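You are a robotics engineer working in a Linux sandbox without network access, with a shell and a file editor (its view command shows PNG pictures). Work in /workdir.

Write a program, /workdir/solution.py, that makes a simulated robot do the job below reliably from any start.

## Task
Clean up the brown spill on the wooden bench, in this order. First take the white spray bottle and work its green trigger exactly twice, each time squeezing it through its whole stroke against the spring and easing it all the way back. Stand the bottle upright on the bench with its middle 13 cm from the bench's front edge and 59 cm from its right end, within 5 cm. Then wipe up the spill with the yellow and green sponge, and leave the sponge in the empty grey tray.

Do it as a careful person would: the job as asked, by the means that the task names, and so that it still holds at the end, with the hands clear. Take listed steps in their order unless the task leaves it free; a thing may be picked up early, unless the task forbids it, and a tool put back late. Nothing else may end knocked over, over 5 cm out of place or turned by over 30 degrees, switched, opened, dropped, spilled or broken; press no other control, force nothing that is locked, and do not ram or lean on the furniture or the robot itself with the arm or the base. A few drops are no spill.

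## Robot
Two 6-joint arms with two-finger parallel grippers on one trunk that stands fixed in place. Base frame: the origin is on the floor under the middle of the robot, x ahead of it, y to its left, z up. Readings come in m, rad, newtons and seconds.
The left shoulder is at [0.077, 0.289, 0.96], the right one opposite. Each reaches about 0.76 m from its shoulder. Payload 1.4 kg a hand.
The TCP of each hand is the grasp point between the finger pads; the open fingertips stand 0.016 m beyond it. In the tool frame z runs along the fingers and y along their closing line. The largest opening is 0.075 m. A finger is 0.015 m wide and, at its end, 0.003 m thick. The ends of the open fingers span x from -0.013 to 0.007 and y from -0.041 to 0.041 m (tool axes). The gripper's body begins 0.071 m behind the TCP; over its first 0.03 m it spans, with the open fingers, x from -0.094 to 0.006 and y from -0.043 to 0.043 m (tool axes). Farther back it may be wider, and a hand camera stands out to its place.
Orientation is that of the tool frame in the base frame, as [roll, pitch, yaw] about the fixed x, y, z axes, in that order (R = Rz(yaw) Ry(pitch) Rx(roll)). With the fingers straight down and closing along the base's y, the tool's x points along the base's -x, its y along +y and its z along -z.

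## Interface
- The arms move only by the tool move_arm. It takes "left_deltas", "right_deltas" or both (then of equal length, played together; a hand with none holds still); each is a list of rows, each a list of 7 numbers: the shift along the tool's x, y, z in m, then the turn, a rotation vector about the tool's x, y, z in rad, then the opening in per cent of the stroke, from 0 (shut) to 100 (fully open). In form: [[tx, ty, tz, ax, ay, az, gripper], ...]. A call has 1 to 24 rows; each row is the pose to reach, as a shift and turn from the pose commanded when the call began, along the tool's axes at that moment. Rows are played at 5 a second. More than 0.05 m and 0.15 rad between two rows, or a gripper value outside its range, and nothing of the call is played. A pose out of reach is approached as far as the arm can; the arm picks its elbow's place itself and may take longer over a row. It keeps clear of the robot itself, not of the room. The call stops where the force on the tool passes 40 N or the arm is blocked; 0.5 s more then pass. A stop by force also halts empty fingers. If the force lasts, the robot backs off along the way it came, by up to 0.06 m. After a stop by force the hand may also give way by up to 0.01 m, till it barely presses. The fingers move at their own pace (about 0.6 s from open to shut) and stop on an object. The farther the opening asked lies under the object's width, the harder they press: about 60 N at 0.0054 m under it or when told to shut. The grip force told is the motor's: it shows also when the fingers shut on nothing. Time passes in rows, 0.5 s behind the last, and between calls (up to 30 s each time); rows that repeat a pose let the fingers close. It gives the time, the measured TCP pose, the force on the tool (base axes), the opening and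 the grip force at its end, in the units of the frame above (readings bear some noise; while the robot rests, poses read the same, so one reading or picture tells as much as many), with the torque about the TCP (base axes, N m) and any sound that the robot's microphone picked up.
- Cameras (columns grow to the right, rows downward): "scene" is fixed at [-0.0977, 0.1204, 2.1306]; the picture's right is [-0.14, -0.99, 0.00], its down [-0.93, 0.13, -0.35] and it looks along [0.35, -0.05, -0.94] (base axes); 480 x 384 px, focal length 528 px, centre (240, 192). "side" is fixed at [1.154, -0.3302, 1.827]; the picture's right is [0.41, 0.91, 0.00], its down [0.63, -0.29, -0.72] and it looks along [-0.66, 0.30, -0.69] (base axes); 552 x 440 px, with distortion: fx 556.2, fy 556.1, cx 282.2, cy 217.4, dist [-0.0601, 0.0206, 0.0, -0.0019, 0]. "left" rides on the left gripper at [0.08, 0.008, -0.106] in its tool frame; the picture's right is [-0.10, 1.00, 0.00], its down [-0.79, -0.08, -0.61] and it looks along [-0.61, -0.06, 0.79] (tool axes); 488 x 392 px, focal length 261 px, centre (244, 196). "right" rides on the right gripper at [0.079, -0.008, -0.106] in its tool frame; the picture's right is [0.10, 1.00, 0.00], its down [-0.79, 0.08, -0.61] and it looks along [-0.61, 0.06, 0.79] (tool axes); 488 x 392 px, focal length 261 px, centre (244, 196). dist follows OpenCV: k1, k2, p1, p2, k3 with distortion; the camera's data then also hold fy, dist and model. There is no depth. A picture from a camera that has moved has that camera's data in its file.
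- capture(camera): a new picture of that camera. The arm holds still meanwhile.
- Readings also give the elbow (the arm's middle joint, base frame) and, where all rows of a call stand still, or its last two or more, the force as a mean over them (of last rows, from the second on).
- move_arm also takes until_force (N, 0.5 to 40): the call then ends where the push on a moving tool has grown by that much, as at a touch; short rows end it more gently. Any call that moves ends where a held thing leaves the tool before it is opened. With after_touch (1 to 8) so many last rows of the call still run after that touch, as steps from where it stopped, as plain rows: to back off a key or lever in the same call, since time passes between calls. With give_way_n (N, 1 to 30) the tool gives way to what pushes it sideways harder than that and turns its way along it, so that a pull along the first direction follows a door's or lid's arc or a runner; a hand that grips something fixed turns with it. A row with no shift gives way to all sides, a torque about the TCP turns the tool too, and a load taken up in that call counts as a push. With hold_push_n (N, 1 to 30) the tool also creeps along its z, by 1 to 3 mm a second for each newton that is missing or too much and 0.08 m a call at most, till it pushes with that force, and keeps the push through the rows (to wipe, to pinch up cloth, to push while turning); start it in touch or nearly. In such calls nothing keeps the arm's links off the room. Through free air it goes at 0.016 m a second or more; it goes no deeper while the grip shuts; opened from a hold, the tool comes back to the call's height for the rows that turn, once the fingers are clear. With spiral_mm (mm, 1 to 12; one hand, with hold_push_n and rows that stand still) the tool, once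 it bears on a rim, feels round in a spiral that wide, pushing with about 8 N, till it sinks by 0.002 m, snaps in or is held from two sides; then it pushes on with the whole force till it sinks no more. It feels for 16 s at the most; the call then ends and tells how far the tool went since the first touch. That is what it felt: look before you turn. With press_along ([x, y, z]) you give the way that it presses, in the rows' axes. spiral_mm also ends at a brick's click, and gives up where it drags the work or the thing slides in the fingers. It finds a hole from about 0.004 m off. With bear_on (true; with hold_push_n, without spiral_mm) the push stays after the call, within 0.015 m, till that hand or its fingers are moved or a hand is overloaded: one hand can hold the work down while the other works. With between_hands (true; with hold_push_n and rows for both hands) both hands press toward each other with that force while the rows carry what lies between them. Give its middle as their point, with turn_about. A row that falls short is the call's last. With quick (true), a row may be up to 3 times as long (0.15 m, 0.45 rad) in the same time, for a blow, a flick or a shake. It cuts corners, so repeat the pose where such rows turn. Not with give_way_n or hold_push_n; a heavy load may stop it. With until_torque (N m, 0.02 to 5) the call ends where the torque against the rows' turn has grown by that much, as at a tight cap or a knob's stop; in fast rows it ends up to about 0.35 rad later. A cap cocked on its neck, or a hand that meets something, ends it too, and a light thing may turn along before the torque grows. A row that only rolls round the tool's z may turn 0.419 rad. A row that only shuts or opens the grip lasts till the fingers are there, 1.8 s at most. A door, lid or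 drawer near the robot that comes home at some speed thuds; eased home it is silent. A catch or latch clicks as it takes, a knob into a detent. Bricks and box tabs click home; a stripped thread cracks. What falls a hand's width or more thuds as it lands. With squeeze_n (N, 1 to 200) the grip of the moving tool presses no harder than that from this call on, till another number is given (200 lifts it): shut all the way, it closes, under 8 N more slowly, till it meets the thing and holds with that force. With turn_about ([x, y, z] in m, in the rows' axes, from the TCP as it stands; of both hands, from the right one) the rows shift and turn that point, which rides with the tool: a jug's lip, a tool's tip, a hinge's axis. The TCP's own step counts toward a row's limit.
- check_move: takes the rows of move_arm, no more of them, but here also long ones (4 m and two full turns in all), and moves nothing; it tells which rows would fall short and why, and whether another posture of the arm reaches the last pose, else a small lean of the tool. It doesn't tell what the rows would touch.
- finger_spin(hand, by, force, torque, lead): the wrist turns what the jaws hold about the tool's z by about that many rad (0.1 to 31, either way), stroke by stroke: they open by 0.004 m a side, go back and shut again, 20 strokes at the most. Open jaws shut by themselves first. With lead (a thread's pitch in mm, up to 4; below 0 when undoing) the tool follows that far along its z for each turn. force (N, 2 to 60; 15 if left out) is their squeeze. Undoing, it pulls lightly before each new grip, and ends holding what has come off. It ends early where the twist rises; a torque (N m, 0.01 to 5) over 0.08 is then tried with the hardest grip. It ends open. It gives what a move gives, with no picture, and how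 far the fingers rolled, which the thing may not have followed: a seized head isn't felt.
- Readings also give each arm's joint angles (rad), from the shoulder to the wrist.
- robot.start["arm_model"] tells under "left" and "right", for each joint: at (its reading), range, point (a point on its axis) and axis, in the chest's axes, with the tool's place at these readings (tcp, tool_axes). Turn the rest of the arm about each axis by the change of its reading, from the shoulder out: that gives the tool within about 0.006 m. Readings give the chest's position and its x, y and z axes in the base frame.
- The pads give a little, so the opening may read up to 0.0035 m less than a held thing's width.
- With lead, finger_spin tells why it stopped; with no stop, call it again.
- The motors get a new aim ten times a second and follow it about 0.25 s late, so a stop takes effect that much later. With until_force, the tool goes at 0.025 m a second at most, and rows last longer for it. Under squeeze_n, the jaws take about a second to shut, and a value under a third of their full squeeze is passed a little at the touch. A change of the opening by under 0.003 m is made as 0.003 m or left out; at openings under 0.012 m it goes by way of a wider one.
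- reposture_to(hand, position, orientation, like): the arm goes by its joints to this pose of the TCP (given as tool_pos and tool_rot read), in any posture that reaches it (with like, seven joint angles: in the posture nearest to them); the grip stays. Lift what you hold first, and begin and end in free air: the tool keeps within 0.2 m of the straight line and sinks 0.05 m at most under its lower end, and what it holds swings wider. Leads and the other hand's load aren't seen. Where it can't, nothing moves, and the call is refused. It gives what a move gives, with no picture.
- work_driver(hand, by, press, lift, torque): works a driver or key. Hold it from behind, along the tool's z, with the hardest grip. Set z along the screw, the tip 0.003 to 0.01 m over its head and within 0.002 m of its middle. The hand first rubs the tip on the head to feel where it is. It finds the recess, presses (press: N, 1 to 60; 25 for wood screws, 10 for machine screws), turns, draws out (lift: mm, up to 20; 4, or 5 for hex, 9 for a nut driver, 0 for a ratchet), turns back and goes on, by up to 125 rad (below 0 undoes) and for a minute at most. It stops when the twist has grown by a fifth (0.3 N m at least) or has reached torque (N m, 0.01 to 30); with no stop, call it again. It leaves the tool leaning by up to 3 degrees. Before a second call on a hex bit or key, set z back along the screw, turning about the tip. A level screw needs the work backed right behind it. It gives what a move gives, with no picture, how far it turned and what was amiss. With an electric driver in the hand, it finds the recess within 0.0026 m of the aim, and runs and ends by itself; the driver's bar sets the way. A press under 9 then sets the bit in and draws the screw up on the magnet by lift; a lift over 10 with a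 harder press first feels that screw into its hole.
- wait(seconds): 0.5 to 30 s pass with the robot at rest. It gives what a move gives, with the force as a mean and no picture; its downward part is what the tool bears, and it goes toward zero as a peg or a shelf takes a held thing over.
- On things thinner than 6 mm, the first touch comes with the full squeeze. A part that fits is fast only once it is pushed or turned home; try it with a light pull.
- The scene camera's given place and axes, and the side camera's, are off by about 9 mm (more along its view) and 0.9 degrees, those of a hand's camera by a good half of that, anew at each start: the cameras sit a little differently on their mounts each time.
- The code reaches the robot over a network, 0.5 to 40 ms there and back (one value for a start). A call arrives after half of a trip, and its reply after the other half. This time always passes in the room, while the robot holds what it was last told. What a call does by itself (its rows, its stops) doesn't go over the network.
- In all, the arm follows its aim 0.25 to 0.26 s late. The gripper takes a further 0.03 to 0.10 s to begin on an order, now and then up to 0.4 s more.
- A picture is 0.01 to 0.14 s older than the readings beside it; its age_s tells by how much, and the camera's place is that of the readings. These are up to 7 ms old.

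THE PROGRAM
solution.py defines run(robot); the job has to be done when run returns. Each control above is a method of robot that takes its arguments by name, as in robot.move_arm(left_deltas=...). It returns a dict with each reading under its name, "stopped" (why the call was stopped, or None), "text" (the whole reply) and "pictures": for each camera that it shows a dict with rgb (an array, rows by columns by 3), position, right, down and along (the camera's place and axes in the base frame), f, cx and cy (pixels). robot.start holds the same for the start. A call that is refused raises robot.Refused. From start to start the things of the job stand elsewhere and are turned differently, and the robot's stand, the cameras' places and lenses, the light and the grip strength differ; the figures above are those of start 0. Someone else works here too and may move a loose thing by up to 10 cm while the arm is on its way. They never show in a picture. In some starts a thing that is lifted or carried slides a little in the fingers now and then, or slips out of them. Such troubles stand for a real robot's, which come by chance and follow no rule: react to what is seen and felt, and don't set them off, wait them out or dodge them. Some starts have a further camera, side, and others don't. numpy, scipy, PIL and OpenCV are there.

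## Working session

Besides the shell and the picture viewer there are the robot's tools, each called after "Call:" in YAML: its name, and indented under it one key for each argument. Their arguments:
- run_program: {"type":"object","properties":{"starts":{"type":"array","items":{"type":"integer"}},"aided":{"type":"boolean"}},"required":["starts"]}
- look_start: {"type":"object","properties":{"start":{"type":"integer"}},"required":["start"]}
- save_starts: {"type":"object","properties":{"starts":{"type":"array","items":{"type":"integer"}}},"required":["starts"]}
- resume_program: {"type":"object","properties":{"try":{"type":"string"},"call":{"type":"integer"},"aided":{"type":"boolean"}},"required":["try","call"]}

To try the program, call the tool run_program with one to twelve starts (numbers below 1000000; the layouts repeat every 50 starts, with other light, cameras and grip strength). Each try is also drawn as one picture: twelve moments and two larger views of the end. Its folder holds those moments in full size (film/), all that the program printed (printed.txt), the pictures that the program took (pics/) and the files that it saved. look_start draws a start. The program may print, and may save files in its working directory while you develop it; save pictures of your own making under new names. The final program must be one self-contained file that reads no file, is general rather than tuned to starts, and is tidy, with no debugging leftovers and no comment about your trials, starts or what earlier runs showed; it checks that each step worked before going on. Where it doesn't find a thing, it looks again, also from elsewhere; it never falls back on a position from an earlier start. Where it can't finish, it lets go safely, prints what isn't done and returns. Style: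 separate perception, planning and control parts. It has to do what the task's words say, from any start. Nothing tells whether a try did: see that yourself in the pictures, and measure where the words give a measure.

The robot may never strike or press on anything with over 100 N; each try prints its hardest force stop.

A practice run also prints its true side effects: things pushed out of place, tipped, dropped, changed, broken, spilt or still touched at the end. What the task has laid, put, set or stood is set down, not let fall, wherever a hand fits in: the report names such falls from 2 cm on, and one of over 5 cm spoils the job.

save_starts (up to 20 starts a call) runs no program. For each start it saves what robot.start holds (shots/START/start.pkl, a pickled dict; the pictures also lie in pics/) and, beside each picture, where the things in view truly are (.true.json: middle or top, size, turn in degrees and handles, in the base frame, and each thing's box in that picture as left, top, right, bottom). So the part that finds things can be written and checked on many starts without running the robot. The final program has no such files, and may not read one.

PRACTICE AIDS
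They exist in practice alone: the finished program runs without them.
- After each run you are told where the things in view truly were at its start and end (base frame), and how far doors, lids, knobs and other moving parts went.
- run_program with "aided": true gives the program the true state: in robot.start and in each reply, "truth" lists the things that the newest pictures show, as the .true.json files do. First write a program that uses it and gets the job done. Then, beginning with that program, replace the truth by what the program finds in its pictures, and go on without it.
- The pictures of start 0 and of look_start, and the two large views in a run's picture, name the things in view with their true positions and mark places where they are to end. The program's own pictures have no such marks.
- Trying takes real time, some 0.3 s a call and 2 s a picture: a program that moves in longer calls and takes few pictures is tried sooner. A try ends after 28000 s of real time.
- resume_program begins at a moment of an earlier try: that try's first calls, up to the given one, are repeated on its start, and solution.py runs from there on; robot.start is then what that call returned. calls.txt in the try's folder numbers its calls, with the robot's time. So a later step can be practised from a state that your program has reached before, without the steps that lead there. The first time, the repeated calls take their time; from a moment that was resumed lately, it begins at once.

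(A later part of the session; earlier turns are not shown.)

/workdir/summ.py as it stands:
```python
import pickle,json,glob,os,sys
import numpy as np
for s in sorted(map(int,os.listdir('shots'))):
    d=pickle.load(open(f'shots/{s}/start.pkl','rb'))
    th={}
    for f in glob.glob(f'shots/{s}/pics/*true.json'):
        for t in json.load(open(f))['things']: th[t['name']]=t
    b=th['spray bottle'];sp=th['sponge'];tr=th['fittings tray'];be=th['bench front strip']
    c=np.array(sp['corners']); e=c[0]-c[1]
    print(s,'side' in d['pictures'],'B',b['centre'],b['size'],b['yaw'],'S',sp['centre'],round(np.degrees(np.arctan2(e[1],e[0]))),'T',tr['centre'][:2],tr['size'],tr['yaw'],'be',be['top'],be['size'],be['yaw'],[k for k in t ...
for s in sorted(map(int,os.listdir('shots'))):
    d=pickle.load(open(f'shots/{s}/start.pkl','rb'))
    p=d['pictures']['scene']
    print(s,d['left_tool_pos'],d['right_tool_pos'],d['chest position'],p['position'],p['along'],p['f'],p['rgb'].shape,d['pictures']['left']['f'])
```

```bash
cd /workdir && cat src/b_see.py
```

```text
# ======================================================================================
# Perception
# ======================================================================================

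# ---- Pictures ----


def ramp(values, low, high):
    return np.clip((values - low) / (high - low), 0, 1).astype(np.float32)


def blur(image, sigma):
    return cv2.GaussianBlur(image, (0, 0), sigma)


def blobs(mask, least_area):
    """The connected patches of a mask as arrays of (column, row), the largest first."""
    _, labels, stats, _ = cv2.connectedComponentsWithStats(mask.astype(np.uint8))
    areas = stats[:, cv2.CC_STAT_AREA]
    keep = [i for i in np.argsort(-areas) if i > 0 and areas[i] >= least_area]
    return [np.argwhere(labels == i)[:, ::-1] for i in keep]


def fill_hull(image, pixels, value):
    corners = np.round(np.clip(pixels, -20000, 20000) * 16).astype(np.int32)
    cv2.fillConvexPoly(image, cv2.convexHull(corners), value, cv2.LINE_8, 4)


def camera_pose(picture):
    axes = np.column_stack([picture["right"], picture["down"], picture["along"]])
    return Pose(np.array(picture["position"], float), Rotation.from_matrix(axes).as_matrix())


class View:
    """A picture with the pose of its camera, whose axes are right, down and along."""

    def __init__(self, picture, pose, gains=1.0):
        self.rgb = np.asarray(picture["rgb"], np.float32) * np.float32(gains)
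        self.pose = pose
        self.focal = float(picture["f"])
        self.centre = np.array([picture["cx"], picture["cy"]]) - 0.5
        self.clear = np.ones(self.rgb.shape[:2], np.float32)

    def project(self, points):
        local = (np.asarray(points) - self.pose.p) @ self.pose.R
        return local[..., :2] / np.maximum(local[..., 2:], 0.01) * self.focal + self.centre

    def ray(self, pixel):
        return self.pose.R @ np.append((pixel - self.centre) / self.focal, 1.0)

    def at_height(self, pixel, z):
        """Where this pixel's ray meets a level plane, or None."""
        ray = self.ray(pixel)
        reach = (z - self.pose.p[2]) / ray[2]
        return self.pose.p + reach * ray if 0.03 < reach < 1.0 else None

    def pixels_per_metre(self, point):
        return self.focal / max((point - self.pose.p) @ self.pose.R[:, 2], 0.03)

    def hide(self, corners):
        """Disregard what lies behind a convex body."""
        fill_hull(self.clear, self.project(corners), 0.0)

    @cached_property
    def chroma(self):
        """log(red / green) and log(green / blue): colour without brightness."""
        red, green, blue = cv2.split(np.log(blur(self.rgb, 0.7) + 8))
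        return red - green, green - blue

    @cached_property
    def warmth(self):
        return self.chroma[0] + self.chroma[1]

    @cached_property
    def brightness(self):
        """Relative to the bench's wood."""
        level = blur(self.rgb[..., 1], 0.7)
        wood = level[(self.warmth > 0.22) & (self.warmth < 0.5) & (level > 70)]
        return level / (np.median(wood) if len(wood) > 500 else 170.0)

    @cached_property
    def green(self):
        red, green, blue = cv2.split(blur(self.rgb, 0.5))
        return ramp((green - np.maximum(red, blue)) / (green + 20), 0.09, 0.20)

    @cached_property
    def yellow(self):
        redder, less_blue = self.chroma
        return ramp(less_blue - redder, 0.30, 0.50) * ramp(redder, -0.2, -0.1)

    @cached_property
    def white(self):
        return ramp(np.abs(self.chroma).sum(0), 0.26, 0.18) * ramp(self.brightness, 0.3, 0.45)

    @cached_property
    def grey(self):
        return ramp(np.abs(self.chroma).sum(0), 0.24, 0.15) * ramp(self.brightness, 1.2, 1.0)


class TopView:
    """A level patch seen from straight above: rows run along x, columns along y."""

    def __init__(self, view, centre, half_size, cell=0.002):
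        self.cell = cell
        steps = [np.arange(-half, half, cell) for half in half_size]
        self.x, self.y = np.meshgrid(centre[0] + steps[0], centre[1] + steps[1], indexing="ij")
        self.points = np.dstack([self.x, self.y, np.full_like(self.x, centre[2])])
        self.pixels = view.project(self.points).astype(np.float32)
        self.seen = self.sample(view.clear) > 0.99

    def sample(self, image):
        return cv2.remap(image, self.pixels, None, cv2.INTER_LINEAR)

    def places(self, cells):
        return self.points[cells[:, 1], cells[:, 0]]


# ---- Shapes: convex parts that are coloured, or plain and only hide what is behind them ----


@dataclass
class Part:
    corners: np.ndarray
    coloured: bool

    def far_to_near(self, eye):
        return [self]


@dataclass
class Split:
    """Two groups of parts with a plane between them, which settles which hides the other."""

    normal: tuple
    offset: float
    behind: object
    ahead: object

    def far_to_near(self, eye):
        order = (self.behind, self.ahead)
        far, near = order if eye @ self.normal > self.offset else order[::-1]
        return far.far_to_near(eye) + near.far_to_near(eye)


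@dataclass
class Shape:
    parts: object
    centre: tuple
    radius: float


def slab(profile, width, coloured):
    """A profile in x and z, drawn out along y."""
    corners = [(x, y, z) for x, z in profile for y in (-width / 2, width / 2)]
    return Part(np.array(corners), coloured)


def rounded(length, width, radius, z):
    """The outline of a level rectangle with round corners."""
    angles = np.repeat(np.arange(4) * np.pi / 2, 5) + np.tile(np.linspace(0, np.pi / 2, 5), 4)
    quarters = np.repeat([(1, 1), (-1, 1), (-1, -1), (1, -1)], 5, axis=0)
    outline = quarters * (length / 2 - radius, width / 2 - radius)
    outline += radius * np.column_stack([np.cos(angles), np.sin(angles)])
    return np.column_stack([outline, np.full(len(outline), z)])


def block(length, width, radius, bottom, top, coloured):
    return Part(np.vstack([rounded(length, width, radius, z) for z in (bottom, top)]), coloured)


def cylinder(radius, bottom, top, coloured):
    return block(2 * radius, 2 * radius, radius, bottom, top, coloured)


def bottle_shape():
    """The bottle from its shoulder up, green parts coloured. Origin: its foot; x: the nozzle."""
    x_axis, z_axis = (1, 0, 0), (0, 0, 1)
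    shoulder = np.vstack([rounded(0.07, 0.04, 0.02, 0.14), rounded(0.03, 0.03, 0.015, 0.18)])
    neck = Split(z_axis, 0.18, Part(shoulder, False), cylinder(0.0155, 0.18, 0.2056, False))
    cap = Split(z_axis, 0.2235, cylinder(0.0163, 0.2056, 0.2235, True),
                cylinder(0.010, 0.2235, 0.237, True))
    trigger = Split(
        z_axis, 0.22,
        slab([(0.0408, 0.22), (0.0478, 0.22), (0.044, 0.1997), (0.0398, 0.1997)], 0.012, True),
        slab([(0.040, 0.246), (0.0334, 0.244), (0.0408, 0.22), (0.0478, 0.22)], 0.012, True))
    under_head = Split(x_axis, 0.03, Split(z_axis, 0.2056, neck, cap), trigger)
    head = slab([(-0.018, 0.235), (0.005, 0.236), (0.046, 0.2476), (0.046, 0.27), (-0.018, 0.27)],
                0.025, False)
    tail = slab([(-0.018, 0.235), (-0.018, 0.27), (-0.026, 0.268), (-0.033, 0.26),
                 (-0.044, 0.228), (-0.039, 0.224)], 0.025, False)
    nozzle = slab([(0.046, 0.251), (0.059, 0.251), (0.059, 0.266), (0.046, 0.266)], 0.015, True)
    middle = Split((-0.28, 0, 1), 0.2346, under_head, head)
    parts = Split(x_axis, 0.046, Split(x_axis, -0.018, tail, middle), nozzle)
    return Shape(parts, (0.012, 0, 0.228), 0.075)


BOTTLE = bottle_shape()
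BOTTLE_MIDDLE = np.array([0.005, 0.0, 0.135])
COLLAR = np.array([0.0, 0.0, 0.216])
SPONGE_SIZE = np.array([0.09, 0.06, 0.032])
SPONGE = Shape(block(0.09, 0.06, 0.008, 0.0, 0.032, True), (0, 0, 0.016), 0.085)
TRAY_SIZE = np.array([0.15, 0.11, 0.045])
TRAY = Shape(block(0.15, 0.11, 0.008, 0.0, 0.045, True), (0, 0, 0.022), 0.135)


# ---- Fitting a shape to a colour mask ----


class Fitter:
    """Compares a shape with a mask, in a square cut-out around a place."""

    FINE = 3

    def __init__(self, view, mask, shape, place, size=110):
        self.view, self.shape = view, shape
        span = 2 * shape.radius * view.pixels_per_metre(place)
        self.size = int(min(size, span))
        self.zoom = self.size / span
        self.corner = view.project(place) - span / 2
        self.metres_per_cell = 2 * shape.radius / self.size
        self.mask = self.cut(mask)
        self.clear = (self.cut(view.clear) > 0.99).astype(np.float32)

    def cut(self, image):
        shift = -self.corner * self.zoom
        matrix = np.array([[self.zoom, 0, shift[0]], [0, self.zoom, shift[1]]])
        return cv2.warpAffine(blur(image, 0.35 / self.zoom), matrix, (self.size, self.size))

    def draw(self, pose, coloured=True):
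        canvas = np.zeros((self.size * self.FINE,) * 2, np.uint8)
        for part in self.shape.parts.far_to_near(pose.inverse().apply(self.view.pose.p)):
            cells = (self.view.project(pose.apply(part.corners)) - self.corner) * self.zoom
            fill_hull(canvas, (cells + 0.5) * self.FINE - 0.5, 255 * (part.coloured == coloured))
        small = cv2.resize(canvas, (self.size, self.size), interpolation=cv2.INTER_AREA)
        return small * self.clear / 255

    def refine(self, guess, spread, blurs):
        """The best pose near the guess; spread is its uncertainty (3 shifts, 3 turns)."""
        pivot = guess.apply(self.shape.centre)

        def moved(change):
            swing = turn(change[3:])
            return Pose(pivot + change[:3] + swing @ (guess.p - pivot), swing @ guess.R)

        steps = self.metres_per_cell * np.repeat([0.7, 1.5 / self.shape.radius], 3)
        prior = 1 / np.square(spread)
        change = np.zeros(6)
        for sigma in blurs:
            def drawn(offset):
                return blur(self.draw(moved(change + offset)), sigma).ravel()

            error = blur(self.mask * self.clear, sigma).ravel() - drawn(0)
            slopes = np.array([(drawn(e) - drawn(-e)) / (2 * e.sum()) for e in np.diag(steps)])
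            weighted = slopes * 0.2 * sigma / (1 + (error / 0.3) ** 2)
            change += np.linalg.solve(weighted @ slopes.T + np.diag(prior),
                                      weighted @ error - prior * change)
        return moved(change)

    def judge(self, pose):
        drawn = self.draw(pose)
        rim = cv2.dilate(drawn, np.ones((7, 7), np.uint8)) * self.clear
        shared = np.minimum(drawn, self.mask).sum()
        overlap = shared / max(np.maximum(drawn, self.mask * rim).sum(), 1.0)
        return Sighting(pose, overlap, (2 * shared - drawn.sum()) * self.metres_per_cell ** 2)


@dataclass
class Sighting:
    pose: Pose
    overlap: float      # of shape and mask, 0 to 1
    evidence: float     # area that agrees less area that does not, in square metres


COARSE_TO_FINE = (6, 6, 4, 4, 3, 2, 2, 1.5, 1, 1)
ROUGH = (0.03, 0.03, 0.015, rad(4), rad(4), rad(25))
NEAR = (0.012, 0.012, 0.008, rad(4), rad(4), rad(8))


def track_bottle(view, guess, spread=NEAR):
    """The bottle near where it is expected, or None."""
    fitter = Fitter(view, view.green, BOTTLE, guess.apply(BOTTLE.centre), size=140)
    found = fitter.judge(fitter.refine(guess, spread, (10, 8) + COARSE_TO_FINE + (1,)))
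    return found if found.overlap > 0.55 and found.evidence > 0.6e-4 else None


def find_bottle(view):
    """The standing bottle anywhere in the picture, or None."""
    sightings = []
    for blob in blobs(view.green * view.clear > 0.5, 15)[:10]:
        collar = view.at_height(blob.mean(0), BENCH_Z + COLLAR[2])
        if collar is None or len(blob) > (0.06 * view.pixels_per_metre(collar)) ** 2:
            continue
        fitter = Fitter(view, view.green, BOTTLE, collar, size=64)
        white = fitter.cut(view.white)
        target = blur(fitter.mask * fitter.clear, 2)
        guesses = [Pose.upright(on_bench(collar), rad(h)) for h in range(0, 360, 15)]
        guesses.sort(key=lambda pose: np.square(target - blur(fitter.draw(pose), 2)).sum())
        for guess in guesses[:5]:
            found = fitter.judge(fitter.refine(guess, ROUGH, (4, 3, 2, 2, 1.5, 1, 1)))
            plain = fitter.draw(found.pose, coloured=False)
            if found.overlap > 0.5 and (plain * white).sum() > 0.6 * plain.sum():
                sightings.append(found)
    if not sightings:
        return None
    best = track_bottle(view, max(sightings, key=lambda found: found.evidence).pose)
    return best if best and best.evidence > 3.5e-4 and best.pose.lean < rad(12) else None


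def fit_flat_thing(view, mask, shape, places, least_overlap):
    """The best fit of a thing that lies on the bench at one of these places, or None."""
    sightings = []
    for place in places:
        fitter = Fitter(view, mask, shape, on_bench(place, shape.centre[2]), size=70)
        for heading in (-60, 0, 60):
            guess = Pose.upright(on_bench(place), rad(heading))
            sightings.append(fitter.judge(fitter.refine(guess, ROUGH, (5, 5, 4, 3, 2, 2, 1))))
    if not sightings:
        return None
    rough = max(sightings, key=lambda found: found.overlap).pose
    guess = Pose.upright(on_bench(rough.p), rough.heading)
    fitter = Fitter(view, mask, shape, guess.apply(shape.centre))
    found = fitter.judge(fitter.refine(guess, ROUGH, COARSE_TO_FINE))
    whole = view.project(found.pose.apply(shape.parts.corners)).round().astype(int)
    inside = np.all((whole >= 0) & (whole < view.clear.shape[::-1]), axis=1)
    plausible = abs(found.pose.p[2] - BENCH_Z) < 0.035 and found.pose.lean < rad(12)
    return found if found.overlap > least_overlap and plausible and inside.mean() > 0.7 else None


def find_sponge(view):
    mask = np.maximum(view.green, view.yellow)
    mask = cv2.morphologyEx(mask, cv2.MORPH_CLOSE, np.ones((5, 5), np.uint8))
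    places = []
    for blob in blobs(mask * view.clear > 0.5, 150)[:6]:
        place = view.at_height(blob.mean(0), BENCH_Z + SPONGE_SIZE[2] / 2)
        if place is not None and 0.002 < len(blob) / view.pixels_per_metre(place) ** 2 < 0.013:
            places.append(place)
    return fit_flat_thing(view, mask, SPONGE, places, 0.8)


def find_tray(view, front_x):
    top = TopView(view, (front_x + 0.16, 0.1, BENCH_Z + 0.025), (0.2, 0.7), cell=0.005)
    grey = top.sample(view.grey) * top.seen * (top.x > front_x)
    contrast = blur(grey, 6) - blur(grey, 18)
    peaks = (contrast == cv2.dilate(contrast, np.ones((15, 15), np.uint8))) & (contrast > 0.25)
    places = top.points[peaks][np.argsort(-contrast[peaks])][:4]
    mask = cv2.morphologyEx(view.grey, cv2.MORPH_CLOSE, np.ones((5, 5), np.uint8))
    return fit_flat_thing(view, mask, TRAY, places, 0.75)


def find_stain(view, centre, half_size):
    """The points of a patch of the bench that are browner than its wood, and the share seen."""
    top = TopView(view, on_bench(centre), half_size)
    warmth, redder = top.sample(view.warmth), top.sample(view.chroma[0])
    colourful = cv2.dilate(np.maximum(view.green, view.yellow), np.ones((7, 7), np.uint8))
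    bare = top.seen & (top.sample(colourful) < 0.5) & (top.sample(view.brightness) > 0.55)
    wood = bare & (warmth > 0.18)
    if wood.sum() < 200:
        return [], 0.0
    brown = (bare & (warmth > np.percentile(warmth[wood], 35) + 0.17)
             & (redder > np.percentile(redder[wood], 35) + 0.06))
    return [top.places(blob) for blob in blobs(brown, 5)], float(top.seen.mean())


def find_edge(view, place, outward, half_size):
    """Where the bench ends near a place, as a coordinate along the outward direction, or None."""
    top = TopView(view, on_bench(place), half_size)
    wood = top.sample(ramp(view.warmth, 0.12, 0.3) * ramp(view.brightness, 0.45, 0.9))
    best, edge = 0.3, None
    for skew in rad(np.arange(-8, 9)):
        outness = (top.points - on_bench(place))[top.seen] @ along(heading_of(outward) + skew)
        band = np.round(outness / top.cell).astype(int) + 200
        counts = np.convolve(np.bincount(band, minlength=400), np.ones(6), "valid")
        sums = np.convolve(np.bincount(band, wood[top.seen], minlength=400), np.ones(6), "valid")
        means = sums / np.maximum(counts, 1)
        drop = np.where(np.minimum(counts[:-6], counts[6:]) > 90, means[:-6] - means[6:], 0)
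        if drop.max() > best:
            best, edge = drop.max(), place @ outward + (np.argmax(drop) + 5.5 - 200) * top.cell
    return edge


# ---- The hand cameras, calibrated against their own fingers ----

FINGERTIP = np.array([0.0057, 0.0393, 0.016])
FINGER = np.array([(0.008, -0.002, 0.018), (0.008, 0.005, 0.018), (-0.004, -0.002, 0.018),
                   (0.007, 0.024, -0.04), (0.007, 0.028, -0.06), (0.007, -0.002, -0.06),
                   (-0.05, -0.002, -0.04), (-0.08, -0.002, -0.06)])
PALM = np.array([(x, y, z) for x in (0.008, -0.09) for y in (-0.07, 0.07) for z in (-0.057, -0.1)])


def finger_corners(opening):
    """The corners of both fingers in the tool frame."""
    finger = FINGER + (0, opening / 2, 0)
    return finger, finger * (1, -1, 1)


def find_fingertip(level, expected):
    """The end of a dark finger that comes from below, to a fraction of a pixel, or None."""
    left, top = np.round(expected - (28, 28)).astype(int)
    window = cv2.resize(level[top:top + 64, left:left + 56], None, fx=4, fy=4)
    dark, light = np.percentile(window, 4), np.percentile(window, 60)
    fingers = blobs(window < (dark + light) / 2, 1000)
    if not fingers or light < 1.5 * dark:
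        return None
    columns, rows = fingers[0].T
    end = rows.min()
    width = np.count_nonzero(rows == end + 40) / 4
    if end < 4 or rows.max() < window.shape[0] - 1 or not 10.5 < width < 17.5:
        return None
    return np.array([left + (columns[rows < end + 16].mean() + 0.5) / 4, top + end / 4]) - 0.5


class HandCamera:
    """Knows its true place on the hand and its colour cast."""

    def __init__(self, picture, tool):
        self.given_mount = self.mount = tool.inverse() @ camera_pose(picture)
        self.brightest = np.zeros(picture["rgb"].shape[:2], np.float32)
        self.gains = np.ones(3)
        self.calibrated = False

    def calibrate(self, picture):
        """Learn from a picture with open fingers; over several, only the fingers stay dark."""
        view = View(picture, self.given_mount)
        grey = view.rgb[-65:-10, 150:330].mean((0, 1))
        self.gains = grey.mean() / grey
        self.brightest = np.maximum(self.brightest, view.rgb.max(2))
        tips = np.array([FINGERTIP, FINGERTIP * (1, -1, 1)])
        pixels = [find_fingertip(self.brightest, pixel) for pixel in view.project(tips)]
        if any(pixel is None for pixel in pixels):
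            return
        rays = [view.ray(pixel) / norm(view.ray(pixel)) for pixel in pixels]
        across = [np.eye(3) - np.outer(ray, ray) for ray in rays]
        place = np.linalg.solve(sum(across), sum(a @ tip for a, tip in zip(across, tips)))
        if norm(place - self.given_mount.p) < 0.015:
            self.mount, self.calibrated = Pose(place, self.given_mount.R), True

    def view(self, picture, tool, opening):
        view = View(picture, tool @ self.mount, self.gains)
        for corners in (*finger_corners(opening), PALM):
            view.hide(tool.apply(corners))
        return view
```

```bash
cd /workdir && cat e4.py && cat mp.py && cat crop.py && ls runs runs/007_start0 && python summ.py | head -60
```

```text
def run(robot):
    link=Link(robot); L=Hand(link,'left'); R=Hand(link,'right')
    def look(h,p,hd,dip):
        h.move(Pose.tool(p,rad(hd),rad(dip))); h.look(True); print(h.name,h.camera.calibrated,h.camera.mount.p-h.camera.given_mount.p,h.camera.gains)
    for h in (L,R): h.move(Pose(np.r_[h.aim.p[:2]*(0.9,1),1.05],Pose.tool([0,0,0],0,rad(70)).R))
    look(L,[0.30,0.2,1.05],0,72)
    look(R,[0.36,-0.24,1.07],35,55)
    look(R,[0.35,-0.14,1.07],0,55)
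    look(R,[0.38,-0.45,1.05],-40,55)
    look(R,[0.46,-0.68,0.90],-75,50)
    be=_truth('bench front strip')['top']
    look(R,[be[0]-0.10,be[1]-0.86,0.82],-70,40)
    look(R,[0.38,-0.45,1.05],-40,55)
    look(L,[0.36,0.0,1.07],-45,50)
    look(L,[0.40,0.2,0.95],-35,65)
    sp=np.array(_truth('sponge')['centre']); look(L,on_bench(sp,0.12),-40,55)
    look(L,on_bench(np.array(be)+[-0.01,-0.01,0],0.12),-50,45)
    tr=np.array(_truth('fittings tray')['centre']); look(L,on_bench(tr,0.16)-[0.02,0,0],0,55)
    link.call('capture',camera='scene')
import sys,cv2,numpy as np,os
out=sys.argv[1]; n=int(sys.argv[2]); sc=float(sys.argv[3]); ims=[]
for f in sys.argv[4:]:
    im=cv2.imread(f); im=cv2.resize(im,(int(488*sc),int(392*sc)),interpolation=cv2.INTER_CUBIC); cv2.putText(im,os.path.basename(f)[:-4],(5,20),0,0.6,(0,0,255),2); ims.append(im)
while len(ims)%n: ims.append(ims[0]*0)
cv2.imwrite(out,np.vstack([np.hstack(ims[i:i+n]) for i in range(0,len(ims),n)]))
import sys,cv2,numpy as np
# crop.py out scale gamma file:x0,y0,x1,y1 ...
out=sys.argv[1]; sc=float(sys.argv[2]); ga=float(sys.argv[3]); ims=[]
for a in sys.argv[4:]:
    f,b=a.split(':'); x0,y0,x1,y1=map(int,b.split(','))
    im=cv2.imread(f)[y0:y1,x0:x1]; im=(255*(im/255.)**ga).astype(np.uint8); im=cv2.resize(im,None,fx=sc,fy=sc,interpolation=cv2.INTER_CUBIC)
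    for x in range((x0//50+1)*50,x1,50): im[::6,int((x-x0)*sc)]=(0,0,255); cv2.putText(im,str(x),(int((x-x0)*sc),12),0,.45,(0,0,255),1)
    for y in range((y0//50+1)*50,y1,50): im[int((y-y0)*sc),::6]=(0,0,255); cv2.putText(im,str(y),(0,int((y-y0)*sc)),0,.45,(0,0,255),1)
    ims.append(im)
H=max(i.shape[0] for i in ims)
cv2.imwrite(out,np.hstack([cv2.copyMakeBorder(i,0,H-i.shape[0],0,4,0) for i in ims]))
runs:
004_start6
005_start4
005_start8
006_start16
006_start4
006_start8
007_start0
007_start1
007_start13
007_start25
007_start42
007_start5

runs/007_start0:
calls.txt
film
film.png
log.pkl
pics
printed.txt
solution.py
0 True B [0.403, -0.133, 0.855] [0.111, 0.058, 0.27] 75.0 S [0.386, 0.132, 0.736] -5 T [0.397, 0.394] [0.11, 0.15, 0.045] -121.0 be [0.45, 0.05, 0.72] [1.2, 0.23] -90.0 []
1 True B [0.563, -0.214, 0.855] [0.111, 0.058, 0.27] -139.0 S [0.521, 0.062, 0.736] -18 T [0.528, 0.36] [0.11, 0.15, 0.045] 64.0 be [0.5, 0.0, 0.72] [1.2, 0.23] -90.0 []
2 True B [0.431, -0.124, 0.855] [0.111, 0.058, 0.27] 106.0 S [0.409, 0.168, 0.736] -82 T [0.505, 0.352] [0.11, 0.15, 0.045] -43.0 be [0.5, 0.1, 0.72] [1.2, 0.23] -90.0 []
3 True B [0.419, -0.178, 0.855] [0.111, 0.058, 0.27] 118.0 S [0.449, 0.125, 0.736] -87 T [0.457, 0.337] [0.11, 0.15, 0.045] -60.0 be [0.5, 0.0, 0.72] [1.2, 0.23] -90.0 []
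4 True B [0.554, -0.12, 0.855] [0.111, 0.058, 0.27] -150.0 S [0.412, 0.192, 0.736] -79 T [0.538, 0.422] [0.11, 0.15, 0.045] -73.0 be [0.5, 0.1, 0.72] [1.2, 0.23] -90.0 []
5 True B [0.616, -0.12, 0.855] [0.111, 0.058, 0.27] 5.0 S [0.517, 0.186, 0.736] -81 T [0.498, 0.448] [0.11, 0.15, 0.045] 153.0 be [0.55, 0.1, 0.72] [1.2, 0.23] -90.0 []
6 True B [0.507, -0.115, 0.855] [0.111, 0.058, 0.27] 93.0 S [0.563, 0.111, 0.736] -87 T [0.615, 0.383] [0.11, 0.15, 0.045] -31.0 be [0.55, 0.05, 0.72] [1.2, 0.23] -90.0 []
7 True B [0.468, -0.132, 0.855] [0.111, 0.058, 0.27] 52.0 S [0.386, 0.15, 0.736] -29 T [0.379, 0.283] [0.11, 0.15, 0.045] -92.0 be [0.45, 0.05, 0.72] [1.2, 0.23] -90.0 []
8 True B [0.493, -0.165, 0.855] [0.111, 0.058, 0.27] -106.0 S [0.515, 0.137, 0.736] -73 T [0.43, 0.35] [0.11, 0.15, 0.045] 33.0 be [0.45, 0.05, 0.72] [1.2, 0.23] -90.0 []
9 True B [0.483, -0.122, 0.855] [0.111, 0.058, 0.27] -34.0 S [0.498, 0.17, 0.736] -11 T [0.562, 0.363] [0.11, 0.15, 0.045] 160.0 be [0.55, 0.05, 0.72] [1.2, 0.23] -90.0 []
10 True B [0.432, -0.139, 0.855] [0.111, 0.058, 0.27] 116.0 S [0.493, 0.149, 0.736] -29 T [0.507, 0.343] [0.11, 0.15, 0.045] -58.0 be [0.5, 0.05, 0.72] [1.2, 0.23] -90.0 []
11 True B [0.528, -0.206, 0.855] [0.111, 0.058, 0.27] 177.0 S [0.451, 0.126, 0.736] -72 T [0.579, 0.27] [0.11, 0.15, 0.045] 10.0 be [0.5, 0.0, 0.72] [1.2, 0.23] -90.0 []
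12 True B [0.446, -0.163, 0.855] [0.111, 0.058, 0.27] 9.0 S [0.477, 0.162, 0.736] -87 T [0.43, 0.346] [0.11, 0.15, 0.045] 24.0 be [0.5, 0.05, 0.72] [1.2, 0.23] -90.0 []
13 True B [0.506, -0.07, 0.855] [0.111, 0.058, 0.27] -134.0 S [0.553, 0.183, 0.736] -4 T [0.494, 0.307] [0.11, 0.15, 0.045] -100.0 be [0.5, 0.1, 0.72] [1.2, 0.23] -90.0 []
14 True B [0.455, -0.153, 0.855] [0.111, 0.058, 0.27] 20.0 S [0.449, 0.143, 0.736] -64 T [0.478, 0.36] [0.11, 0.15, 0.045] -34.0 be [0.5, 0.05, 0.72] [1.2, 0.23] -90.0 []
15 True B [0.458, -0.166, 0.855] [0.111, 0.058, 0.27] -6.0 S [0.506, 0.076, 0.736] -82 T [0.464, 0.335] [0.11, 0.15, 0.045] -88.0 be [0.45, 0.0, 0.72] [1.2, 0.23] -90.0 ['screwdriver battery']
16 True B [0.484, -0.126, 0.855] [0.111, 0.058, 0.27] -167.0 S [0.401, 0.116, 0.736] -43 T [0.47, 0.378] [0.11, 0.15, 0.045] 144.0 be [0.45, 0.05, 0.72] [1.2, 0.23] -90.0 []
17 True B [0.435, -0.153, 0.855] [0.111, 0.058, 0.27] 167.0 S [0.522, 0.162, 0.736] -8 T [0.486, 0.298] [0.11, 0.15, 0.045] 174.0 be [0.5, 0.05, 0.72] [1.2, 0.23] -90.0 []
18 True B [0.464, -0.097, 0.855] [0.111, 0.058, 0.27] -178.0 S [0.466, 0.101, 0.736] -10 T [0.552, 0.406] [0.11, 0.15, 0.045] 124.0 be [0.55, 0.05, 0.72] [1.2, 0.23] -90.0 []
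19 True B [0.476, -0.151, 0.855] [0.111, 0.058, 0.27] 109.0 S [0.397, 0.123, 0.736] -33 T [0.409, 0.302] [0.11, 0.15, 0.045] -117.0 be [0.45, 0.05, 0.72] [1.2, 0.23] -90.0 []
20 True B [0.426, -0.096, 0.855] [0.111, 0.058, 0.27] -30.0 S [0.482, 0.171, 0.736] -69 T [0.482, 0.412] [0.11, 0.15, 0.045] 101.0 be [0.45, 0.1, 0.72] [1.2, 0.23] -90.0 []
21 True B [0.5, -0.183, 0.855] [0.111, 0.058, 0.27] -160.0 S [0.565, 0.078, 0.736] -63 T [0.514, 0.271] [0.11, 0.15, 0.045] -18.0 be [0.5, 0.0, 0.72] [1.2, 0.23] -90.0 []
22 True B [0.533, -0.165, 0.855] [0.111, 0.058, 0.27] 92.0 S [0.474, 0.161, 0.736] -66 T [0.487, 0.384] [0.11, 0.15, 0.045] -59.0 be [0.5, 0.05, 0.72] [1.2, 0.23] -90.0 []
23 True B [0.406, -0.149, 0.855] [0.111, 0.058, 0.27] 96.0 S [0.451, 0.133, 0.736] -25 T [0.42, 0.297] [0.11, 0.15, 0.045] -2.0 be [0.45, 0.05, 0.72] [1.2, 0.23] -90.0 []
24 True B [0.521, -0.091, 0.855] [0.111, 0.058, 0.27] 4.0 S [0.595, 0.202, 0.736] -56 T [0.54, 0.403] [0.11, 0.15, 0.045] 139.0 be [0.55, 0.1, 0.72] [1.2, 0.23] -90.0 []
25 True B [0.58, -0.191, 0.855] [0.111, 0.058, 0.27] -75.0 S [0.551, 0.094, 0.736] -21 T [0.574, 0.363] [0.11, 0.15, 0.045] -88.0 be [0.55, 0.0, 0.72] [1.2, 0.23] -90.0 []
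26 True B [0.431, -0.142, 0.855] [0.111, 0.058, 0.27] 120.0 S [0.505, 0.147, 0.736] -30 T [0.44, 0.387] [0.11, 0.15, 0.045] 35.0 be [0.5, 0.05, 0.72] [1.2, 0.23] -90.0 []
27 True B [0.494, -0.114, 0.855] [0.111, 0.058, 0.27] 147.0 S [0.543, 0.146, 0.736] -77 T [0.468, 0.328] [0.11, 0.15, 0.045] -165.0 be [0.5, 0.05, 0.72] [1.2, 0.23] -90.0 []
28 True B [0.451, -0.077, 0.855] [0.111, 0.058, 0.27] -47.0 S [0.43, 0.193, 0.736] -69 T [0.553, 0.449] [0.11, 0.15, 0.045] -130.0 be [0.5, 0.1, 0.72] [1.2, 0.23] -90.0 []
29 True B [0.617, -0.057, 0.855] [0.111, 0.058, 0.27] -12.0 S [0.482, 0.192, 0.736] -24 T [0.521, 0.382] [0.11, 0.15, 0.045] 142.0 be [0.55, 0.1, 0.72] [1.2, 0.23] -90.0 []
30 True B [0.513, -0.131, 0.855] [0.111, 0.058, 0.27] 96.0 S [0.415, 0.147, 0.736] -41 T [0.443, 0.378] [0.11, 0.15, 0.045] 54.0 be [0.5, 0.05, 0.72] [1.2, 0.23] -90.0 []
31 True B [0.487, -0.096, 0.855] [0.111, 0.058, 0.27] 44.0 S [0.419, 0.3, 0.736] -15 T [0.573, 0.37] [0.11, 0.15, 0.045] 145.0 be [0.5, 0.1, 0.72] [1.2, 0.23] -90.0 []
32 True B [0.492, -0.184, 0.855] [0.111, 0.058, 0.27] 3.0 S [0.512, 0.09, 0.736] -46 T [0.419, 0.304] [0.11, 0.15, 0.045] 158.0 be [0.45, 0.0, 0.72] [1.2, 0.23] -90.0 ['screwdriver battery']
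33 True B [0.517, -0.202, 0.855] [0.111, 0.058, 0.27] 20.0 S [0.489, 0.067, 0.736] -15 T [0.44, 0.261] [0.11, 0.15, 0.045] 71.0 be [0.45, 0.0, 0.72] [1.2, 0.23] -90.0 ['screwdriver battery']
34 True B [0.558, -0.171, 0.855] [0.111, 0.058, 0.27] -38.0 S [0.459, 0.137, 0.736] -38 T [0.454, 0.331] [0.11, 0.15, 0.045] -73.0 be [0.5, 0.05, 0.72] [1.2, 0.23] -90.0 []
35 True B [0.463, -0.143, 0.855] [0.111, 0.058, 0.27] -31.0 S [0.427, 0.169, 0.736] -6 T [0.57, 0.413] [0.11, 0.15, 0.045] 15.0 be [0.5, 0.05, 0.72] [1.2, 0.23] -90.0 []
36 True B [0.508, -0.201, 0.855] [0.111, 0.058, 0.27] -171.0 S [0.458, 0.097, 0.736] -61 T [0.512, 0.261] [0.11, 0.15, 0.045] 167.0 be [0.5, 0.0, 0.72] [1.2, 0.23] -90.0 []
37 True B [0.467, -0.102, 0.855] [0.111, 0.058, 0.27] 47.0 S [0.499, 0.195, 0.736] -13 T [0.545, 0.397] [0.11, 0.15, 0.045] 35.0 be [0.5, 0.1, 0.72] [1.2, 0.23] -90.0 ['screwdriver battery']
38 True B [0.532, -0.2, 0.855] [0.111, 0.058, 0.27] 111.0 S [0.449, 0.151, 0.736] -13 T [0.42, 0.286] [0.11, 0.15, 0.045] -90.0 be [0.45, 0.05, 0.72] [1.2, 0.23] -90.0 []
39 True B [0.458, -0.151, 0.855] [0.111, 0.058, 0.27] -52.0 S [0.483, 0.123, 0.736] -70 T [0.553, 0.294] [0.11, 0.15, 0.045] 7.0 be [0.5, 0.05, 0.72] [1.2, 0.23] -90.0 []
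40 True B [0.508, -0.155, 0.855] [0.111, 0.058, 0.27] 69.0 S [0.417, 0.137, 0.736] -83 T [0.493, 0.325] [0.11, 0.15, 0.045] 173.0 be [0.5, 0.05, 0.72] [1.2, 0.23] -90.0 []
41 True B [0.412, -0.086, 0.855] [0.111, 0.058, 0.27] 151.0 S [0.398, 0.223, 0.736] -55 T [0.46, 0.384] [0.11, 0.15, 0.045] -166.0 be [0.45, 0.1, 0.72] [1.2, 0.23] -90.0 ['screwdriver battery']
42 True B [0.536, -0.164, 0.855] [0.111, 0.058, 0.27] 25.0 S [0.587, 0.143, 0.736] -86 T [0.505, 0.429] [0.11, 0.15, 0.045] -180.0 be [0.5, 0.05, 0.72] [1.2, 0.23] -90.0 []
43 True B [0.568, -0.098, 0.855] [0.111, 0.058, 0.27] -123.0 S [0.452, 0.184, 0.736] -79 T [0.516, 0.435] [0.11, 0.15, 0.045] -76.0 be [0.5, 0.1, 0.72] [1.2, 0.23] -90.0 []
44 True B [0.413, -0.194, 0.855] [0.111, 0.058, 0.27] -122.0 S [0.482, 0.097, 0.736] -17 T [0.498, 0.317] [0.11, 0.15, 0.045] -25.0 be [0.5, 0.0, 0.72] [1.2, 0.23] -90.0 []
45 True B [0.48, -0.122, 0.855] [0.111, 0.058, 0.27] 49.0 S [0.495, 0.112, 0.736] -4 T [0.523, 0.278] [0.11, 0.15, 0.045] -113.0 be [0.55, 0.05, 0.72] [1.2, 0.23] -90.0 []
46 True B [0.4, -0.111, 0.855] [0.111, 0.058, 0.27] -21.0 S [0.44, 0.131, 0.736] -50 T [0.447, 0.396] [0.11, 0.15, 0.045] 151.0 be [0.45, 0.05, 0.72] [1.2, 0.23] -90.0 []
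47 True B [0.447, -0.134, 0.855] [0.111, 0.058, 0.27] 53.0 S [0.375, 0.159, 0.736] -78 T [0.483, 0.308] [0.11, 0.15, 0.045] -106.0 be [0.45, 0.05, 0.72] [1.2, 0.23] -90.0 []
48 True B [0.563, -0.131, 0.855] [0.111, 0.058, 0.27] 157.0 S [0.557, 0.187, 0.736] -82 T [0.512, 0.34] [0.11, 0.15, 0.045] 72.0 be [0.5, 0.1, 0.72] [1.2, 0.23] -90.0 []
49 True B [0.51, -0.108, 0.855] [0.111, 0.058, 0.27] -110.0 S [0.489, 0.221, 0.736] -84 T [0.526, 0.459] [0.11, 0.15, 0.045] -141.0 be [0.5, 0.1, 0.72] [1.2, 0.23] -90.0 []
50 True B [0.403, -0.133, 0.855] [0.111, 0.058, 0.27] 75.0 S [0.386, 0.132, 0.736] -5 T [0.397, 0.394] [0.11, 0.15, 0.045] -121.0 be [0.45, 0.05, 0.72] [1.2, 0.23] -90.0 []
51 True B [0.563, -0.214, 0.855] [0.111, 0.058, 0.27] -139.0 S [0.521, 0.062, 0.736] -18 T [0.528, 0.36] [0.11, 0.15, 0.045] 64.0 be [0.5, 0.0, 0.72] [1.2, 0.23] -90.0 []
52 True B [0.431, -0.124, 0.855] [0.111, 0.058, 0.27] 106.0 S [0.409, 0.168, 0.736] -82 T [0.505, 0.352] [0.11, 0.15, 0.045] -43.0 be [0.5, 0.1, 0.72] [1.2, 0.23] -90.0 []
53 True B [0.419, -0.178, 0.855] [0.111, 0.058, 0.27] 118.0 S [0.449, 0.125, 0.736] -87 T [0.457, 0.337] [0.11, 0.15, 0.045] -60.0 be [0.5, 0.0, 0.72] [1.2, 0.23] -90.0 []
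54 True B [0.554, -0.12, 0.855] [0.111, 0.058, 0.27] -150.0 S [0.412, 0.192, 0.736] -79 T [0.538, 0.422] [0.11, 0.15, 0.045] -73.0 be [0.5, 0.1, 0.72] [1.2, 0.23] -90.0 []
55 True B [0.616, -0.12, 0.855] [0.111, 0.058, 0.27] 5.0 S [0.517, 0.186, 0.736] -81 T [0.498, 0.448] [0.11, 0.15, 0.045] 153.0 be [0.55, 0.1, 0.72] [1.2, 0.23] -90.0 []
56 True B [0.507, -0.115, 0.855] [0.111, 0.058, 0.27] 93.0 S [0.563, 0.111, 0.736] -87 T [0.615, 0.383] [0.11, 0.15, 0.045] -31.0 be [0.55, 0.05, 0.72] [1.2, 0.23] -90.0 []
57 True B [0.468, -0.132, 0.855] [0.111, 0.058, 0.27] 52.0 S [0.386, 0.15, 0.736] -29 T [0.379, 0.283] [0.11, 0.15, 0.045] -92.0 be [0.45, 0.05, 0.72] [1.2, 0.23] -90.0 []
58 True B [0.493, -0.165, 0.855] [0.111, 0.058, 0.27] -106.0 S [0.515, 0.137, 0.736] -73 T [0.43, 0.35] [0.11, 0.15, 0.045] 33.0 be [0.45, 0.05, 0.72] [1.2, 0.23] -90.0 []
59 True B [0.483, -0.122, 0.855] [0.111, 0.058, 0.27] -34.0 S [0.498, 0.17, 0.736] -11 T [0.562, 0.363] [0.11, 0.15, 0.045] 160.0 be [0.55, 0.05, 0.72] [1.2, 0.23] -90.0 []Exception ignored on flushing sys.stdout:
BrokenPipeError: [Errno 32] Broken pipe
```

```bash
cd /workdir && ls runs/007_start0/pics && python mp.py v/m1.png 4 0.8 runs/007_start13/pics/*_left.png runs/007_start13/pics/*_right.png && python -c "
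import pickle
log=pickle.load(open('runs/007_start13/log.pkl','rb'))
for t in log[0][2]['truth']: print(t)
"; nproc
```

```text
000_left.json
000_left.png
000_right.json
000_right.png
000_scene.json
000_scene.png
000_side.json
000_side.png
005_left.json
005_left.png
007_right.json
007_right.png
010_right.json
010_right.png
012_right.json
012_right.png
015_right.json
015_right.png
017_right.json
017_right.png
020_right.json
020_right.png
022_left.json
022_left.png
025_left.json
025_left.png
027_left.json
027_left.png
029_left.json
029_left.png
032_left.json
032_left.png
033_scene.json
033_scene.png
{'name': 'spray bottle trigger', 'centre': [0.531, -0.044, 0.945], 'handles': [[0.536, -0.039, 0.94]], 'moves': 'turns', 'axis': [-0.72, 0.7, 0.0], 'pivot': [0.528, -0.047, 0.968], 'now': -0.0, 'shut_open': [0.0, 20.0]}
{'name': 'spray bottle', 'centre': [0.506, -0.07, 0.855], 'size': [0.111, 0.058, 0.27], 'yaw': -134.0, 'tilt': 0, 'foot_top_z': [0.72, 0.99]}
{'name': 'bench front strip', 'top': [0.5, 0.1, 0.72], 'size': [1.2, 0.23], 'yaw': -90.0}
{'name': 'sponge', 'centre': [0.553, 0.183, 0.736], 'corners': [[0.6, 0.21, 0.723], [0.51, 0.216, 0.723], [0.506, 0.156, 0.737], [0.596, 0.15, 0.749]], 'top_z': 0.752}
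{'name': 'fittings tray', 'centre': [0.494, 0.307, 0.742], 'size': [0.11, 0.15, 0.045], 'yaw': -100.0, 'tilt': 0, 'foot_top_z': [0.72, 0.765]}
2
```

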